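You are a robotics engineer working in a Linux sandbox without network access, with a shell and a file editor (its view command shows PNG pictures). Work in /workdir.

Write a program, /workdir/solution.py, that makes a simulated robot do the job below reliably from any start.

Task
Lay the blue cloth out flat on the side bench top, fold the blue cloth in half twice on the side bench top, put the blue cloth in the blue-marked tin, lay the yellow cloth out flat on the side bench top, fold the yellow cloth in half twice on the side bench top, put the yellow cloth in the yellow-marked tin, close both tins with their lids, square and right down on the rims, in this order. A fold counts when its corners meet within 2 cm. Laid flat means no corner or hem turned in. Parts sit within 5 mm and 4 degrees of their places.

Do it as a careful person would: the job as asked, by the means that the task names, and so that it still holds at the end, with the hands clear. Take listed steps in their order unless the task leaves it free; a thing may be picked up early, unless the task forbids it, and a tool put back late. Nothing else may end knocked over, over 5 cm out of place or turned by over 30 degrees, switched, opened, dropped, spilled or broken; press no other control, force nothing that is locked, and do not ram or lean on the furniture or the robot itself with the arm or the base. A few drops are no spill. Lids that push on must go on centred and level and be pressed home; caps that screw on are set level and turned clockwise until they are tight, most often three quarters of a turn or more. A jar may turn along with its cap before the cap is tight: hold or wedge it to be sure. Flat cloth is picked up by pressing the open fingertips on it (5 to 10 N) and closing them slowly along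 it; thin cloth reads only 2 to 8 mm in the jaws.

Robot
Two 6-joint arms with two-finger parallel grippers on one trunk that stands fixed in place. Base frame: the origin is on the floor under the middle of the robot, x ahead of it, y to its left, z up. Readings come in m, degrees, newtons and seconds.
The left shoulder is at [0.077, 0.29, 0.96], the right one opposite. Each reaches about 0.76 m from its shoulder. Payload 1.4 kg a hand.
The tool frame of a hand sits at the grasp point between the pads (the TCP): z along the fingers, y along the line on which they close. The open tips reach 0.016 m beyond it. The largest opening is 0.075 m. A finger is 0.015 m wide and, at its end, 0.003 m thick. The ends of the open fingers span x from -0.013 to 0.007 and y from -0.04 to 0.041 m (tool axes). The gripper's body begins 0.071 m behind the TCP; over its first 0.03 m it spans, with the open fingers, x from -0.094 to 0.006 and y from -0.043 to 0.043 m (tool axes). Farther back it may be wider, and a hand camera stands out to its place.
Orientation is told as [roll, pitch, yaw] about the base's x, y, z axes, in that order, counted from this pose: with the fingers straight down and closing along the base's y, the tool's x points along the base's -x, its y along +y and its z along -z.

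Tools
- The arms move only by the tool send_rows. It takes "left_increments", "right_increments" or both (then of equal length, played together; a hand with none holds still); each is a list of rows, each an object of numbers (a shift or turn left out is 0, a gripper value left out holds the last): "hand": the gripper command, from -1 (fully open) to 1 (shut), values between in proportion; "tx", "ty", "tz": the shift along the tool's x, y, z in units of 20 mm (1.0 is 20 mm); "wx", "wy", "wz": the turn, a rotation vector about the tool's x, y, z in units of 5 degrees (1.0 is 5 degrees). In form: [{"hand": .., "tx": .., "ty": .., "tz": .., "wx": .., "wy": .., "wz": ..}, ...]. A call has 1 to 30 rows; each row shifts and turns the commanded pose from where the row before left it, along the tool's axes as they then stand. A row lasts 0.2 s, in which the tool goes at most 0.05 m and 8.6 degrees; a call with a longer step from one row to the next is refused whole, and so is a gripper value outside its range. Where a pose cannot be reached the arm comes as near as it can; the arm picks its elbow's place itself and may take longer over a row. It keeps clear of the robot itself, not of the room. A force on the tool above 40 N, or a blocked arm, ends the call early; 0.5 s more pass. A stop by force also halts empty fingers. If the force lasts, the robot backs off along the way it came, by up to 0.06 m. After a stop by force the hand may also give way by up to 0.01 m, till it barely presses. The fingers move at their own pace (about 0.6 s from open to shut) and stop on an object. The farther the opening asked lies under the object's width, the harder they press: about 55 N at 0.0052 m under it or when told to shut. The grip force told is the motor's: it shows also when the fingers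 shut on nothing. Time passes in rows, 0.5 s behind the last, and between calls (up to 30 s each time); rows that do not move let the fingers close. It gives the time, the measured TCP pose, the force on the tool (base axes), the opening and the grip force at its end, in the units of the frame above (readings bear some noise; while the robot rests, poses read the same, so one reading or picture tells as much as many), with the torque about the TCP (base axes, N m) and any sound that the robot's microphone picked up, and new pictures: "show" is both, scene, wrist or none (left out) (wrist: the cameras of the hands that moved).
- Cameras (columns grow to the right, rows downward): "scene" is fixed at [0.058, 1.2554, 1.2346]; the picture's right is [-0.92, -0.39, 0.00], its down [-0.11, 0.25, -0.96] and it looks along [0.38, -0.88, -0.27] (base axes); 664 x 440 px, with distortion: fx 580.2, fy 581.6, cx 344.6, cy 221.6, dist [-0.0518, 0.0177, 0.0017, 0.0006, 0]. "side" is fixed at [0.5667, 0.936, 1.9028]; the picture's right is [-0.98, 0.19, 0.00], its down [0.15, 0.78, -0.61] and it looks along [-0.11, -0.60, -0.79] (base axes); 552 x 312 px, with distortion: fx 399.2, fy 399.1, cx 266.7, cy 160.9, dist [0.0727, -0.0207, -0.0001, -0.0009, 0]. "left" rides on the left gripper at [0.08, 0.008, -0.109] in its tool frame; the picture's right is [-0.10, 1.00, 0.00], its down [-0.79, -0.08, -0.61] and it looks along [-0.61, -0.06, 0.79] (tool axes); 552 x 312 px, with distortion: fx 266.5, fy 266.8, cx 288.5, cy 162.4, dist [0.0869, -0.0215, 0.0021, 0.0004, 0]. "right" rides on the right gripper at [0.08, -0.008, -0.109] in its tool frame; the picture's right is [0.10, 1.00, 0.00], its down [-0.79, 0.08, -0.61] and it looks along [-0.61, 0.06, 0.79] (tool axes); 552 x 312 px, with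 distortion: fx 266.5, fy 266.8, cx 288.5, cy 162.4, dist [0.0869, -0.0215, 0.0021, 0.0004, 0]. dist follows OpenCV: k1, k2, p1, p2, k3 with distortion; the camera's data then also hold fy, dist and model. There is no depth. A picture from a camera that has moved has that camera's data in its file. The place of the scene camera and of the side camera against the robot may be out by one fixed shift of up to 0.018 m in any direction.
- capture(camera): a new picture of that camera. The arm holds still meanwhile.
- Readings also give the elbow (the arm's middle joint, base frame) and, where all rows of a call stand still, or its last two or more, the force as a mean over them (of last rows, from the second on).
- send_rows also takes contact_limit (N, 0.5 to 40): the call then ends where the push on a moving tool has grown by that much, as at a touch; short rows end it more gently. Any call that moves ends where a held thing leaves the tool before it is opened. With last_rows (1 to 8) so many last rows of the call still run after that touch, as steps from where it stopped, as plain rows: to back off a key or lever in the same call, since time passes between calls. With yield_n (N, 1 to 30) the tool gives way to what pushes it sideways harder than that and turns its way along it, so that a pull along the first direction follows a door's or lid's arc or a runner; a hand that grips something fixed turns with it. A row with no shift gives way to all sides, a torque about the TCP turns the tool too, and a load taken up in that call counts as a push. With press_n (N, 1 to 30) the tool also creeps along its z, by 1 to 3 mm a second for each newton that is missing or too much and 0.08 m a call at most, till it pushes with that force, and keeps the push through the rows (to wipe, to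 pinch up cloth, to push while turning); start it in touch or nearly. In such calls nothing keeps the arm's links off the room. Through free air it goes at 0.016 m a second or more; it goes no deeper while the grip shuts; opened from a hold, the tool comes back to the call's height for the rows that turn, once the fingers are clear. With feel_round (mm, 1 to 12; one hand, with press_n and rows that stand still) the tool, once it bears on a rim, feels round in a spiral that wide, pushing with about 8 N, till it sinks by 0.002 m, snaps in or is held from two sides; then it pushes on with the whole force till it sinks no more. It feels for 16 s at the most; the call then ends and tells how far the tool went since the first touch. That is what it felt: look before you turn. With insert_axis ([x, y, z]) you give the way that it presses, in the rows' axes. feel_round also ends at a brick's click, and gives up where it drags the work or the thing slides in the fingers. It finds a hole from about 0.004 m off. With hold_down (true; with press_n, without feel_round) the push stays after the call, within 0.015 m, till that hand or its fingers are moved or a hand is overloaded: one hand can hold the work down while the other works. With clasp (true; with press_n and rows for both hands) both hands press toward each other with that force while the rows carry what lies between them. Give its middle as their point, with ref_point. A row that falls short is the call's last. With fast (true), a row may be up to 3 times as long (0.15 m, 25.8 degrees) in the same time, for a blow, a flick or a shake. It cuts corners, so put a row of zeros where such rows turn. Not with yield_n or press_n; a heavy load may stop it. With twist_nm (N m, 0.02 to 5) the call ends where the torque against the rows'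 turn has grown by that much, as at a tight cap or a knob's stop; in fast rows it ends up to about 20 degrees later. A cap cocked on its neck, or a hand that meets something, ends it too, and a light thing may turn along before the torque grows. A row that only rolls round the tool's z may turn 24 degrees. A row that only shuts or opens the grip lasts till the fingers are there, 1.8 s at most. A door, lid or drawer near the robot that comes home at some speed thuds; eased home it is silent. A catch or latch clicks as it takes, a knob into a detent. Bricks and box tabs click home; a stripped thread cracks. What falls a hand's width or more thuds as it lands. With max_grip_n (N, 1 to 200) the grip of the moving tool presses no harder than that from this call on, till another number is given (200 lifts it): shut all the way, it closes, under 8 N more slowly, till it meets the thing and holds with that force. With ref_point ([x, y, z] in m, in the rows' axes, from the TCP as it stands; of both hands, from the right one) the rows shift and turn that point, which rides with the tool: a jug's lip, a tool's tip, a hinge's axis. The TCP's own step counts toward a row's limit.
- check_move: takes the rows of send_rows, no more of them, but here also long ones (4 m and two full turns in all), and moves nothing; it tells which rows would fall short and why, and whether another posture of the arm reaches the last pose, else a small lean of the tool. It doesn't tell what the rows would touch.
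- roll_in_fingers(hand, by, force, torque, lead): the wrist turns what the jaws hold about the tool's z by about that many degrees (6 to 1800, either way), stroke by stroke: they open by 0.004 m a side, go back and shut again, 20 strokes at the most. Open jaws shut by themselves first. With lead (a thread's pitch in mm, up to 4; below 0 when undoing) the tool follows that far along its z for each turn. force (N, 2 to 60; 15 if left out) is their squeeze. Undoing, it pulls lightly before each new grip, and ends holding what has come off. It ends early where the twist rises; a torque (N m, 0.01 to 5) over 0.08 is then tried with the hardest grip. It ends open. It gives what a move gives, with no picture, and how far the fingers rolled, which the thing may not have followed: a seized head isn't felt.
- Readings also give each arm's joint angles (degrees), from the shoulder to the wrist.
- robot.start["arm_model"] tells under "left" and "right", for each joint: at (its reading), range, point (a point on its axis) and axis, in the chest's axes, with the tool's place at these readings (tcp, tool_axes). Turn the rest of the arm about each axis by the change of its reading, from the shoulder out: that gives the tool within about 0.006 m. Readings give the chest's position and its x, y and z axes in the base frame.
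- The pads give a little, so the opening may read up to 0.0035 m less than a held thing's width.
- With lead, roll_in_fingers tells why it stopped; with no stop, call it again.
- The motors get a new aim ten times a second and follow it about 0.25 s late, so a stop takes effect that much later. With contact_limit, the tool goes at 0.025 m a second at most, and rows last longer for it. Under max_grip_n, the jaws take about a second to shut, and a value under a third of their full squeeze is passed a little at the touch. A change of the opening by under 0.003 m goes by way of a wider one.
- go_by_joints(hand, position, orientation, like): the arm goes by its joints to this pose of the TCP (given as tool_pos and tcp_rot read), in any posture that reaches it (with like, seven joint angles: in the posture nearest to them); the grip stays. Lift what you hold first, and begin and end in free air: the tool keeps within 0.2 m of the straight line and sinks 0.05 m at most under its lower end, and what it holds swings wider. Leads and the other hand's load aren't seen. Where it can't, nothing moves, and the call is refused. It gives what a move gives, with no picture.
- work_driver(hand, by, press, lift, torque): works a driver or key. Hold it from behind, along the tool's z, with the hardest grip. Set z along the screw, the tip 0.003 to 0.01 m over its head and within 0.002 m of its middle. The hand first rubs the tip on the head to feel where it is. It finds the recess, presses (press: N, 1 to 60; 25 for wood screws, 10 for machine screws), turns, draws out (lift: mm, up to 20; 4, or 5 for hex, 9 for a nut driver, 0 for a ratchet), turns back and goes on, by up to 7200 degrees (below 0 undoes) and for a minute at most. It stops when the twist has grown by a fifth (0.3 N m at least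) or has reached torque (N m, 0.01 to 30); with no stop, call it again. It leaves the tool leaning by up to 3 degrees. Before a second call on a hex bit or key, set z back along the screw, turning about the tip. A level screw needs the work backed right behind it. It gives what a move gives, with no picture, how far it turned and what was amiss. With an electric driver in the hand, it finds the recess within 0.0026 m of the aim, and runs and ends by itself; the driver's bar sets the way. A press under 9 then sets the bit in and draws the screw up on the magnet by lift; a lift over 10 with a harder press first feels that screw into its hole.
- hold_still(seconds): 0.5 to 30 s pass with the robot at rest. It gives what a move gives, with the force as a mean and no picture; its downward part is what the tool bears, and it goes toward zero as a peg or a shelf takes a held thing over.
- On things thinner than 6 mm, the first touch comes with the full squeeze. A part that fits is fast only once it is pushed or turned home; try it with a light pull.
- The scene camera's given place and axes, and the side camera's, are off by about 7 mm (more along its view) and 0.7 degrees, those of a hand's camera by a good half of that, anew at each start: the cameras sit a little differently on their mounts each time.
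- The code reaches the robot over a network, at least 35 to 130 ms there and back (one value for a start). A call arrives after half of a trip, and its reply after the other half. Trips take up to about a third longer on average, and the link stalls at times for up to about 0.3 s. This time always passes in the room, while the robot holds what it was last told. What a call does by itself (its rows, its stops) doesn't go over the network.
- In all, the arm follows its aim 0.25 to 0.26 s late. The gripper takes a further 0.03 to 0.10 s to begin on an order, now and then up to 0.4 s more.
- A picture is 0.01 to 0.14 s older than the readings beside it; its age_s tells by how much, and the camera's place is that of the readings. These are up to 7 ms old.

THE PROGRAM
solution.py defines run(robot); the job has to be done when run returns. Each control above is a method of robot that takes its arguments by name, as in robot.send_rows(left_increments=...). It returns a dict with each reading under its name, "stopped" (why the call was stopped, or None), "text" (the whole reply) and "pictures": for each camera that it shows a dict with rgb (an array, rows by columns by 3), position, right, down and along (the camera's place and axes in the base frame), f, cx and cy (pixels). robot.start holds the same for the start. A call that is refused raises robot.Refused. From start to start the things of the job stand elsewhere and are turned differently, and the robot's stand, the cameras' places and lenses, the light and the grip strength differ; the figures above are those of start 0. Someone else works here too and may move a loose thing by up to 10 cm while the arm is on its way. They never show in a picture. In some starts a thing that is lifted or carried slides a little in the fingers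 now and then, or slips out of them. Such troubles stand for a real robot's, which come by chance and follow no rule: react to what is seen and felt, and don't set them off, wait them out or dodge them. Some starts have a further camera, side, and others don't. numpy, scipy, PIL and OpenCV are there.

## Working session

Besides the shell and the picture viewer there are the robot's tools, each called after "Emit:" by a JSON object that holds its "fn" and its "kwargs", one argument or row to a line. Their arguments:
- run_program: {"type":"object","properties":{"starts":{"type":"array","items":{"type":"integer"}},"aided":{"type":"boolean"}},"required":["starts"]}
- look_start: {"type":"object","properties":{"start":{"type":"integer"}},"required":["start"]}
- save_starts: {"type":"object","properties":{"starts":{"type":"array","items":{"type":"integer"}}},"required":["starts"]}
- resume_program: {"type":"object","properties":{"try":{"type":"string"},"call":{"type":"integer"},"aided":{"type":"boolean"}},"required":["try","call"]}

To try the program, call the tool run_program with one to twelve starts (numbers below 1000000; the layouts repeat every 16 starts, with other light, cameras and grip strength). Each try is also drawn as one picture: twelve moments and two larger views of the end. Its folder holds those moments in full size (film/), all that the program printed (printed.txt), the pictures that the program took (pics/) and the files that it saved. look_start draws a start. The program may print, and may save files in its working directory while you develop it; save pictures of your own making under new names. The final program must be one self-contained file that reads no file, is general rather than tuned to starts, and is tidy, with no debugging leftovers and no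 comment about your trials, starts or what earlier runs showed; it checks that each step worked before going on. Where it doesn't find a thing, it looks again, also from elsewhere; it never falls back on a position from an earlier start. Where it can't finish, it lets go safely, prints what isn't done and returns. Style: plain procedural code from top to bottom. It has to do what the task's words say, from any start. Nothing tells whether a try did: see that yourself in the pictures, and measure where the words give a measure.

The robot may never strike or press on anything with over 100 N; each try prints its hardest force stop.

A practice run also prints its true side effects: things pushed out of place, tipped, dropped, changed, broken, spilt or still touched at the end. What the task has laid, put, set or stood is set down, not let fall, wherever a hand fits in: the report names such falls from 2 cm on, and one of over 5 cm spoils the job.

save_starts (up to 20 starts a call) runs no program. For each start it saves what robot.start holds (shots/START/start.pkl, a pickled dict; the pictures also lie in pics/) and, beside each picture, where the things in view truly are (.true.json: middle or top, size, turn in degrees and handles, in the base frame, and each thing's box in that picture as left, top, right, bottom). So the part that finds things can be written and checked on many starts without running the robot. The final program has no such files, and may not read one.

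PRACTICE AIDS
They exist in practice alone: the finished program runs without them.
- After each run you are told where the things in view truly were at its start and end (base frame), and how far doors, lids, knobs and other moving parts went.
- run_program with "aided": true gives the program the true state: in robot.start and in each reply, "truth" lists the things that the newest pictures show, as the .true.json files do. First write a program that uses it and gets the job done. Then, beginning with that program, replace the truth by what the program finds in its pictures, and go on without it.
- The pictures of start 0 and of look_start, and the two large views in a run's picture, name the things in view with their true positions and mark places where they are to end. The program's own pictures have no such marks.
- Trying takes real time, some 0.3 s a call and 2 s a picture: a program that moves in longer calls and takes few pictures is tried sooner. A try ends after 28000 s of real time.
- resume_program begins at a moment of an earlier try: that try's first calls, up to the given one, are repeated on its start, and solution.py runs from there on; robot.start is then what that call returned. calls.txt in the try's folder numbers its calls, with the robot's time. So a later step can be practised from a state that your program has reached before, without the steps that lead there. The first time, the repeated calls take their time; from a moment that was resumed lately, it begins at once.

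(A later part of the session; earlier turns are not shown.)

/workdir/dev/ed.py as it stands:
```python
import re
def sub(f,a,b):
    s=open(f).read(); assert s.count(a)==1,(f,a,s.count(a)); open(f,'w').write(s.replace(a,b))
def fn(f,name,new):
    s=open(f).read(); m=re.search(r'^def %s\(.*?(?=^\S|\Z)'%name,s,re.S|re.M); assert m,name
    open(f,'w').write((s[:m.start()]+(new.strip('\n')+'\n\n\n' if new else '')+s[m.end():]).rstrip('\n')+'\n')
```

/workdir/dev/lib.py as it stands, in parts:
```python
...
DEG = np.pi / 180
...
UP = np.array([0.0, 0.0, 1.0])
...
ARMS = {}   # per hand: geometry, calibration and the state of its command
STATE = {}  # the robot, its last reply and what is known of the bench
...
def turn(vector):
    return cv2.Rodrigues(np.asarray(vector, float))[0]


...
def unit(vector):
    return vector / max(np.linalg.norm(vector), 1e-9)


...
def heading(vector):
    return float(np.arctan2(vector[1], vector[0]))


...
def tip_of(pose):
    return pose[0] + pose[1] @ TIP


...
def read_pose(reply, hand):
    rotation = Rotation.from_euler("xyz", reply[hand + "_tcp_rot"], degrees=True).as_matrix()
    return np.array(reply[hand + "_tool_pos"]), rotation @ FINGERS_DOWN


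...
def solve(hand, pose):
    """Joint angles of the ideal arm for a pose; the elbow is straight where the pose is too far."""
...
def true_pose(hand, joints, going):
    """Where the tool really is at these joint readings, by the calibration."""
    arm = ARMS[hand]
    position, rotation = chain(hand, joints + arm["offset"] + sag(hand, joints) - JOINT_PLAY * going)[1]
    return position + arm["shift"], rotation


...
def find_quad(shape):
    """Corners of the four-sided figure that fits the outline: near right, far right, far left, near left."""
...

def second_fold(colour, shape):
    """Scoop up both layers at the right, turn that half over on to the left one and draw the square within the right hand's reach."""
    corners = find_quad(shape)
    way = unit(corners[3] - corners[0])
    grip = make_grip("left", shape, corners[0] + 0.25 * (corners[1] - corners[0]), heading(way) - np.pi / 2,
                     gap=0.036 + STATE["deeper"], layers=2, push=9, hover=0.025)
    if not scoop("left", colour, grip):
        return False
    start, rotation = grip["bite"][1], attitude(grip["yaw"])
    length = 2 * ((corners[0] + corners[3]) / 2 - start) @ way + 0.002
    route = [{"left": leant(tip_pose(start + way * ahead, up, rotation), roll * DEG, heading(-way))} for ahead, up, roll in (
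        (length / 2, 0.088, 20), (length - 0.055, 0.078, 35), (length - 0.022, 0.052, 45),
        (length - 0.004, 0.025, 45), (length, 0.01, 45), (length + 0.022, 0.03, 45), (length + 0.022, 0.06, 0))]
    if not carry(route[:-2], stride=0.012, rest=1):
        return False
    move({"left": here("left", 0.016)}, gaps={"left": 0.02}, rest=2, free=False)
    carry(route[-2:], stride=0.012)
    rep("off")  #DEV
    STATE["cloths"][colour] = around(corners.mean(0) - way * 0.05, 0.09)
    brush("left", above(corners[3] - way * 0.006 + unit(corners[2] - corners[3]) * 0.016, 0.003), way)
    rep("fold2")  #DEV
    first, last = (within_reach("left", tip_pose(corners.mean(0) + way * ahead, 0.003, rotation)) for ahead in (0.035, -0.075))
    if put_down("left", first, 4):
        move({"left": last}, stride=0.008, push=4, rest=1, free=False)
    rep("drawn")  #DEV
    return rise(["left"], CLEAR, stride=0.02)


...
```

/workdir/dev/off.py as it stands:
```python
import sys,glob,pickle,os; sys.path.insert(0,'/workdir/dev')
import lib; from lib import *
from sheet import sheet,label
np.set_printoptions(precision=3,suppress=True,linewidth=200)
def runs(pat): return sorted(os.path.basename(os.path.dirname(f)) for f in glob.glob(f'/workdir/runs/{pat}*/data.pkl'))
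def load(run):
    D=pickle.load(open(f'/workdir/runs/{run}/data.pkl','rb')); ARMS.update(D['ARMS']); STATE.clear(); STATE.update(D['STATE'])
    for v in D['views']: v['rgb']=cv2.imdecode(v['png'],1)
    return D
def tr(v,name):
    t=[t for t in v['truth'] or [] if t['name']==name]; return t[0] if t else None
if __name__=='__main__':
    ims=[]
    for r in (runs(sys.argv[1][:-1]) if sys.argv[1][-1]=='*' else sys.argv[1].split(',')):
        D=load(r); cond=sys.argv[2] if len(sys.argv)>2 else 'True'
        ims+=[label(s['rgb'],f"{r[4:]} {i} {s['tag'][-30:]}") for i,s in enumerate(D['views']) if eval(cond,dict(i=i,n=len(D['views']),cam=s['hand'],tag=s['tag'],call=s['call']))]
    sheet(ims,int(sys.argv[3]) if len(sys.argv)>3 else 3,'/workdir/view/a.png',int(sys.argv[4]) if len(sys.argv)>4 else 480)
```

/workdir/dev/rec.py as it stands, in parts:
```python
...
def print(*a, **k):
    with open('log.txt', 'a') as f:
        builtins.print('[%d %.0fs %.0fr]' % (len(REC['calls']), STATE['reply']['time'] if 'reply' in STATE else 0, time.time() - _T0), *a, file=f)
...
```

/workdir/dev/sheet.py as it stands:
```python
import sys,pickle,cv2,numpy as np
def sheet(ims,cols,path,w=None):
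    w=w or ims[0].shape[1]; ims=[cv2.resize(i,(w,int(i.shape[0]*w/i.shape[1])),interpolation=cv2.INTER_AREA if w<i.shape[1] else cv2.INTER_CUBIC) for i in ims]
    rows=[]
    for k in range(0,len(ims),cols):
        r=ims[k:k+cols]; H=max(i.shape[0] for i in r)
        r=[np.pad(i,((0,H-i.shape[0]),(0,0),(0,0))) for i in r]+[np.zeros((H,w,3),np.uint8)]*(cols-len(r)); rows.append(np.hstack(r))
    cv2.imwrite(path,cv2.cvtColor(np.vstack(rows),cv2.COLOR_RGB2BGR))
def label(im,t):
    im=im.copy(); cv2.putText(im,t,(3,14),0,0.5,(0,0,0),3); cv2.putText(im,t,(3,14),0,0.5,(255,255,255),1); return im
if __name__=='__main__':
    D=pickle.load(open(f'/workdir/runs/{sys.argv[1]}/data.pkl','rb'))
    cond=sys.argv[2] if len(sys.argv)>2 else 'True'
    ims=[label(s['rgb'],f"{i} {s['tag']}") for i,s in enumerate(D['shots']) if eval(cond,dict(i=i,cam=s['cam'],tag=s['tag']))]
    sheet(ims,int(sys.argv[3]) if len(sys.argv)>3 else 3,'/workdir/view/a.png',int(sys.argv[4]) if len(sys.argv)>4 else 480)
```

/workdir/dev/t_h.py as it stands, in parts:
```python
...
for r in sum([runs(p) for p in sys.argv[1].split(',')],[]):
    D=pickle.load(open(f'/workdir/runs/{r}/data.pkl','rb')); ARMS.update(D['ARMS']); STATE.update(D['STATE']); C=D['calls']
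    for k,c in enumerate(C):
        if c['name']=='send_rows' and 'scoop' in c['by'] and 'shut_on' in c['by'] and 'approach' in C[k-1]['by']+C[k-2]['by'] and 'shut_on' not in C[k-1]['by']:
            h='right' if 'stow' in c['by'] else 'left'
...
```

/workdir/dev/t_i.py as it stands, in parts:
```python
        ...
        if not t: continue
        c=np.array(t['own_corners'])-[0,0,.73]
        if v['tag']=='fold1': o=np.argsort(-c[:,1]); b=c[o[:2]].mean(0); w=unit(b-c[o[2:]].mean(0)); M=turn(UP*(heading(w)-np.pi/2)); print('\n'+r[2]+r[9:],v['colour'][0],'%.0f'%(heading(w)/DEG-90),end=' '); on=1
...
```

```bash
cd /workdir/dev; cat > t_j.py <<'E'
from off import *
for r in sum([runs(p) for p in sys.argv[1].split(',')],[]):
    D=pickle.load(open(f'/workdir/runs/{r}/data.pkl','rb')); V=D['views']; on=0; ARMS.update(D['ARMS']); STATE.update(D['STATE']); C=D['calls']
    if 'fix' not in D['STATE']: continue
    R,tt=STATE['fix']
    I=lambda v:str(np.round(v*1e3).astype(int).tolist()).replace(' ','')
    def tip(k):
        return tip_of(true_pose('left',solve('left',read_pose(C[k]['out'],'left')),0))-[0,0,STATE['bench_z']]
    for v in V:
        t=v['colour'] and tr(v,v['colour']+' cloth')
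        if not t: continue
        c=np.array(t['own_corners'])-[0,0,.73]; c[:,:2]=c[:,:2]@R.T+tt
        if v['tag']=='fold1': o=np.argsort(-c[:,1]); b=c[o[:2]].mean(0); e=c[o[2:]].mean(0); w=unit(b-e); M=turn(UP*(heading(w)-np.pi/2)); on=1; k0=v['call']
        if on and v['tag']=='fold2':
            K=[k for k in range(k0,v['call']) if C[k]['name']=='send_rows']
            a=[k for k in K if 'shut_on' in C[k]['by'] and 'approach' in C[k-1]['by']][-1]; s=[k for k in K if C[k]['by'][-2]=='shut_on'][-1]; z=[k for k in K if C[k]['by'][-3:-1]==['second_fold','carry']][-2]
            print(r[2]+r[9:],v['colour'][0],'down',I((tip(a)-e)@M),'shut',I((tip(s)-e)@M),'end',I((tip(z)-b)@M),'flap',I((c[o[2:]].mean(0)-b)@M),'base',I((c[o[:2]].mean(0)-b)@M),'dx hand %.0f'%(((tip(z)-b)@M-(tip(a)-e)@M)[0]*1e3)); on=0
E
python3 t_j.py 079,080
```

```text
913 b down [30,9,-1] shut [32,33,0] end [28,-32,11] flap [2,4,12] base [3,8,-1] dx hand -1
913 y down [29,9,-1] shut [32,31,0] end [25,-23,8] flap [2,5,10] base [11,21,0] dx hand -4
916 y down [27,9,-5] shut [27,33,-4] end [33,-27,9] flap [7,9,2] base [0,3,0] dx hand 6
918 y down [27,10,-1] shut [31,34,0] end [25,-33,5] flap [-2,-2,10] base [-1,4,-3] dx hand -2
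919 y down [15,1,-4] shut [17,29,-3] end [29,-36,9] flap [11,-15,8] base [-1,4,-1] dx hand 13
92 b down [27,6,-2] shut [29,31,-2] end [24,-35,6] flap [-10,-5,6] base [0,0,-2] dx hand -3
939 b down [28,9,-3] shut [25,34,-2] end [23,-28,2] flap [-24,-74,6] base [-1,5,-1] dx hand -5
94 b down [28,8,-4] shut [25,35,-3] end [24,-29,9] flap [-9,4,16] base [-3,-4,0] dx hand -4
97 b down [29,12,-3] shut [27,40,-1] end [14,-30,5] flap [-18,1,9] base [-5,7,-6] dx hand -16
011 b down [34,10,-2] shut [34,38,-1] end [50,-26,9] flap [12,6,6] base [0,-3,0] dx hand 16
014 b down [26,8,-3] shut [27,32,-1] end [25,-34,7] flap [-3,-5,12] base [2,7,0] dx hand -1
015 b down [29,12,-3] shut [28,38,-1] end [34,-32,8] flap [7,2,10] base [1,2,1] dx hand 5
017 y down [29,8,-1] shut [29,32,0] end [40,-22,2] flap [12,9,10] base [1,2,-2] dx hand 11
024 y down [26,10,-3] shut [28,33,-2] end [25,-28,9] flap [6,12,9] base [-3,14,-2] dx hand -1
026 y down [20,9,1] shut [23,31,2] end [28,-40,15] flap [8,8,3] base [5,17,-1] dx hand 8
028 y down [23,11,-3] shut [25,32,-1] end [22,-51,9] flap [4,-23,9] base [-2,-5,0] dx hand -1
053 y down [23,6,-1] shut [26,27,-1] end [27,-34,14] flap [8,2,11] base [6,17,0] dx hand 4
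06 b down [35,11,-7] shut [37,34,-7] end [39,-32,11] flap [14,11,6] base [20,23,0] dx hand 4
06 b down [31,11,-6] shut [32,28,-5] end [35,-30,9] flap [4,8,1] base [-5,4,-1] dx hand 4
09 b down [19,-12,-3] shut [23,9,-2] end [22,-46,10] flap [-7,-2,11] base [0,2,0] dx hand 3
```

```bash
cd /workdir/dev; python3 - <<'E'
from ed import *
s=open('t_j.py').read(); i=s.index("            print(r[2]")
open('t_j.py','w').write(s[:i]+'''            m=max(n for n in (int(f.split('_')[-1][:-4]) for f in glob.glob(f'/workdir/runs/{r}/mark_*')) if n<a); sh=pickle.load(open(f'/workdir/runs/{r}/mark_{m}.pkl','rb'))['STATE']['shape']
            q=find_quad(sh); way=unit(q[3]-q[0]); W=turn(UP*(heading(way)-np.pi/2))[:2,:2]
            start=tip(a)[:2]+way*C[a]['out']['left_finger_gap']/2; end=start+way*(2*((q[0]+q[3])/2-start)@way+.002)
            print(r[2]+r[9:],v['colour'][0],'way %.1f far %.1f'%((heading(way)-heading(w))/DEG,(heading(q[2]-q[1])-heading(w))/DEG),'q0',I((q[0]-e[:2])@W),'q3',I((q[3]-b[:2])@W),'track',I((tip(z)[:2]-end)@W),'cmd',I((tip_of(C[z]['cmd']['left'])-tip_of(read_pose(C[z]['out'],'left')))),'cuts',sum(bool(C[k]['out']['stopped']) for k in K)); on=0
''')
E
python3 t_j.py 079,080
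```

```text
913 b way 0.6 far 0.7 q0 [1,-3] q3 [-1,-4] track [0,4] cmd [5,-1,-2] cuts 0
913 y way 0.8 far 0.7 q0 [0,-4] q3 [-4,6] track [-1,4] cmd [5,-2,-2] cuts 0
916 y way -1.0 far -2.1 q0 [-5,-1] q3 [-1,2] track [2,4] cmd [4,-1,-1] cuts 0
918 y way 0.4 far 0.5 q0 [-1,-4] q3 [-3,-2] track [-1,2] cmd [5,1,-2] cuts 0
919 y way -1.4 far -2.0 q0 [-9,-14] q3 [-3,-4] track [8,4] cmd [3,-1,-3] cuts 0
92 b way 0.5 far -0.0 q0 [-4,-3] q3 [-6,-4] track [-1,-2] cmd [-1,3,-11] cuts 0
939 b way -1.2 far -1.6 q0 [-3,-1] q3 [1,1] track [-9,3] cmd [6,0,1] cuts 2
94 b way 1.2 far 1.2 q0 [-3,-3] q3 [-8,-2] track [1,3] cmd [6,0,-2] cuts 0
97 b way 0.9 far 1.5 q0 [2,0] q3 [-2,5] track [-13,-4] cmd [2,3,-14] cuts 0
011 b way -1.2 far -1.0 q0 [2,0] q3 [7,1] track [12,5] cmd [6,-8,5] cuts 0
014 b way -0.5 far -2.6 q0 [-3,-3] q3 [-1,-4] track [-3,2] cmd [6,0,-2] cuts 1
015 b way -0.2 far -0.2 q0 [-1,0] q3 [0,-3] track [5,3] cmd [4,-1,-2] cuts 0
017 y way -0.8 far 0.2 q0 [-2,-4] q3 [1,-1] track [8,13] cmd [21,2,9] cuts 0
024 y way 0.2 far 3.7 q0 [-4,-3] q3 [-5,4] track [0,2] cmd [4,-2,-3] cuts 0
026 y way -2.2 far -4.0 q0 [-12,-10] q3 [-3,5] track [1,-1] cmd [2,3,-9] cuts 2
028 y way 0.9 far 1.9 q0 [-7,-6] q3 [-11,-18] track [2,3] cmd [-2,1,-5] cuts 0
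053 y way 0.6 far -0.5 q0 [-4,-8] q3 [-6,-3] track [6,2] cmd [3,1,-7] cuts 0
06 b way -1.1 far -0.6 q0 [-3,-2] q3 [2,3] track [0,0] cmd [4,-1,-2] cuts 0
06 b way -1.5 far -2.2 q0 [-4,-11] q3 [2,8] track [-1,6] cmd [5,-1,-5] cuts 1
09 b way -2.6 far -3.7 q0 [-6,-21] q3 [5,-15] track [-6,0] cmd [0,0,-2] cuts 0
```

```bash
cd /workdir/dev; cat > t_k.py <<'E'
from off import *
for a in sys.argv[1:]:
    r,h,k0,k1=a.split(':'); D=pickle.load(open(f'/workdir/runs/{r}/data.pkl','rb')); ARMS.update(D['ARMS']); STATE.update(D['STATE']); C=D['calls']; last=0
    for k in range(int(k0),int(k1)):
        c=C[k]
        if c['name']!='send_rows': continue
        q=solve(h,read_pose(c['out'],h)); print(k,'/'.join(c['by'][-3:-1])[:22].ljust(22),'moved',np.round((q-last)/DEG,1),'lag',np.round((solve(h,c['cmd'][h])-q)/DEG,1),np.round((tip_of(true_pose(h,q,0))-[0,0,STATE['bench_z']])*1e3)); last=q
E
python3 t_k.py 080_start17:left:370:400 080_start11:left:329:352 | sed 's/  */ /g'
```

```text
370 views_of/travel moved [-39.1 42.1 49.3 93.7 -17.6 68.4] lag [ 0.8 1.6 -5.1 2.8 -1.8 0.3] [432. 112. 187.]
374 approach/travel moved [ -3.4 13.5 -5.4 -13.9 16.8 -110.5] lag [ 1. 1.6 -5.3 1.2 -0.1 -2.7] [365. -29. 79.]
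375 approach/move moved [-2.4 -3. 11. -8.4 1. -6.5] lag [ 1.1 -2.3 -1.8 0.3 -0.5 -0.6] [338. -38. 57.]
377 <genexpr>/approach moved [ 3.1 7.2 -6.5 -1.3 -1. 5.1] lag [ 1.5 0.9 -2.7 1.1 -1.4 0.6] [373. -29. 25.]
378 settle/move moved [-0.8 0.4 -0.7 0.6 0.5 -0.1] lag [ 1.1 1. -4.4 2.4 -0.5 -0.3] [367. -34. 25.]
379 settle/move moved [ 0.5 0.1 -0.2 0.1 -0.2 -0.5] lag [ 1.8 1.1 -4.4 2.6 -0.7 -0.6] [370. -32. 25.]
380 pinch/shut_on moved [ 0.1 2.5 0.9 -2.8 -0.1 0.4] lag [ 1.9 4. -1.4 -0.4 -1.7 0.9] [369. -30. 1.]
381 pinch/shut_on moved [ 0.1 1.3 -2.5 5.8 -5.1 0.1] lag [ 2.4 1.6 -1.4 0.5 -3.4 0.9] [368. -6. 2.]
383 shut_on/move moved [ 0.2 -0.4 -0.4 1. 0.2 0. ] lag [ 1.7 -2.1 -4.4 2.3 -1.5 0.6] [369. -5. 7.]
385 scoop/carry moved [ 7.4 -19.9 20.4 -6.2 4.8 7.9] lag [ 1.5 -2. -2.3 0.7 0. 0.3] [373. 48. 77.]
388 second_fold/carry moved [ 36.2 2.7 29.3 -30.9 43.4 36.3] lag [ 0.9 -0.3 -1.9 -1.2 1.6 -0.5] [376. 184. 7.]
389 second_fold/move moved [ 0. -1.3 -0.2 0.7 1.7 -0.1] lag [ 0.9 -2.9 -1. 0.3 -0.1 -0.4] [380. 180. 18.]
390 second_fold/carry moved [-17.3 -12.5 -6.6 17.6 -44.3 -16.8] lag [ 0.7 0.2 -2.6 2.3 -2.1 -1.6] [380. 193. 63.]
392 brush/move moved [-9.4 1.5 -1.4 1.2 -1.6 -9.7] lag [ 1.1 -0.1 -2.7 1.5 -0.5 -0.9] [360. 138. 60.]
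393 second_fold/brush moved [ 9.7 3.4 10.8 -13.6 1.6 9. ] lag [ 1.2 0.7 -0.9 -0.6 0.1 0.3] [352. 202. 4.]
394 rise/move moved [ 0.4 -6.3 -2.1 7.1 0.2 0.3] lag [ 1.3 -2.7 -2.4 2.3 0.5 0.1] [359. 202. 46.]
396 rise/move moved [-0. -4.1 -2. 5.6 -0. 0. ] lag [ 1.3 -2.5 -2.5 2.7 0.5 0.1] [360. 202. 77.]
397 put_down/travel moved [-10.4 13.9 -21.6 9.6 -0.3 -9.4] lag [ 1.1 0.5 -3.6 2.8 -1. -1.3] [391. 116. 72.]
398 put_down/move moved [ 1. 6.3 1.5 -6.9 -0.6 -0.7] lag [ 1.4 -0.1 -1.4 0.3 -0.8 -0.6] [396. 122. 22.]
399 settle/move moved [-0.8 -0.6 0.6 -1.4 0.2 0.9] lag [ 0.9 -2.8 -1.4 0.1 0.1 0.7] [397. 116. 23.]
329 approach/travel moved [-49.9 52.9 46.8 70.7 -3.8 -49.8] lag [-0.1 1.2 -2.4 2.3 -2. -2. ] [358. -82. 82.]
330 approach/move moved [-2.5 0.1 6.6 -1.9 -4.3 -3.9] lag [-0.2 -2.2 -0.9 0.5 -0.5 -1.4] [335. -67. 52.]
332 <genexpr>/approach moved [ 3.5 7.3 -8.4 -1.1 1.1 3.7] lag [ 0.1 0.9 -0.8 0.7 1.3 0.1] [374. -71. 28.]
333 settle/move moved [-0.9 0.5 0.9 0.4 1. 0.3] lag [-0.3 0.9 -1.7 1.6 0.9 -0. ] [360. -71. 21.]
334 settle/move moved [ 0.7 0. -1.6 0. -0.4 0.1] lag [ 0.2 0. -2.5 0.8 -0.4 -0.8] [371. -73. 27.]
335 settle/move moved [-0.3 -0. 0.7 -0.2 0. -0.7] lag [-0.3 -1.7 -0.9 0.4 -0.6 -1.3] [367. -74. 24.]
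336 pinch/shut_on moved [-0.5 2.4 1.1 -3.5 -0.9 0.5] lag [-0. 3.5 0.9 0.3 -0.6 0.1] [366. -74. -1.]
337 pinch/shut_on moved [ 0.5 1.2 -2.3 6.8 -4.6 0.1] lag [ 0.9 1.5 0.1 1.1 -1.2 0.4] [366. -45. 0.]
339 shut_on/move moved [ 0. -0.9 -0.6 0.9 0. -0. ] lag [ 0.3 -1.8 -3.1 1.8 0.1 0.1] [368. -47. 10.]
341 scoop/carry moved [ 6.6 -20.8 23.1 -8.6 5.9 6.8] lag [ 0.6 -1.8 -1.1 0.7 1.6 0. ] [370. 3. 77.]
344 second_fold/carry moved [ 35.7 1.6 32.1 -34.2 48.1 33.3] lag [-0.3 -0.1 0. -2.3 2. -1.3] [380. 135. 10.]
345 second_fold/move moved [-0.1 -1.5 -0.1 0.6 0.5 -0. ] lag [-0.2 -2.5 0.6 -0.7 1.5 -1.3] [384. 133. 20.]
346 second_fold/carry moved [-16.8 -9. -12.2 26.1 -42.8 -14. ] lag [-0.3 0.4 -1.5 2.5 -1.6 -2.2] [379. 141. 62.]
348 brush/move moved [-8.8 2.1 -2.6 1.8 -1.9 -9. ] lag [-0. 0.5 -2. 1.7 0.3 -1.7] [356. 91. 59.]
349 second_fold/brush moved [ 9.2 3. 11.5 -13.4 0.2 7.8] lag [ 0. 0.5 0.7 -0.3 1. -0.3] [356. 159. 1.]
350 rise/move moved [ 0.4 -6.8 -2.3 7.5 -0.2 -0.1] lag [ 0.2 -1.7 -1.8 2.4 0.4 -1.2] [363. 159. 49.]
```

```bash
cd /workdir; ls; ls dev; wc -l dev/p*.py
```

```text
dev
old
pics
runs
shots
solution.py
start0
view
F
L
M
N
O
__pycache__
ba.py
big.py
build.py
calls.py
corner.py
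corners.pkl
crop.py
ed.py
feas.py
film.py
fit.py
kin.py
lib.py
mock.py
off.py
ortho.py
over.py
p1_arm.py
p2_vision.py
p3_cloth.py
p4_hold.py
p5_flat.py
p6_fold.py
p7_lids.py
p8_run.py
plot.py
probe.pkl
queue.txt
rec.py
shapes.py
sheet.py
st.py
st2.py
stat1.py
stat2.py
summ.py
t_a.py
t_b.py
t_body.py
t_c.py
t_cal.py
t_d.py
t_e.py
t_f.py
t_f2.py
t_flat.py
t_g.py
t_h.py
t_i.py
t_j.py
t_k.py
t_l.py
tips.py
tucks.py
vis.py
x_body.py
x_cal.py
x_dyn.py
x_f1.py
x_f2.py
x_flat.py
x_fold.py
x_lid.py
x_lv.py
x_one.py
x_pinch.py
x_sc.py
x_scoop.py
x_sw.py
x_t2.py
x_tin.py
x_two.py
zoom.py
   398 dev/p1_arm.py
   311 dev/p2_vision.py
   215 dev/p3_cloth.py
   333 dev/p4_hold.py
   303 dev/p5_flat.py
   231 dev/p6_fold.py
   232 dev/p7_lids.py
    27 dev/p8_run.py
    10 dev/plot.py
  2060 total
```

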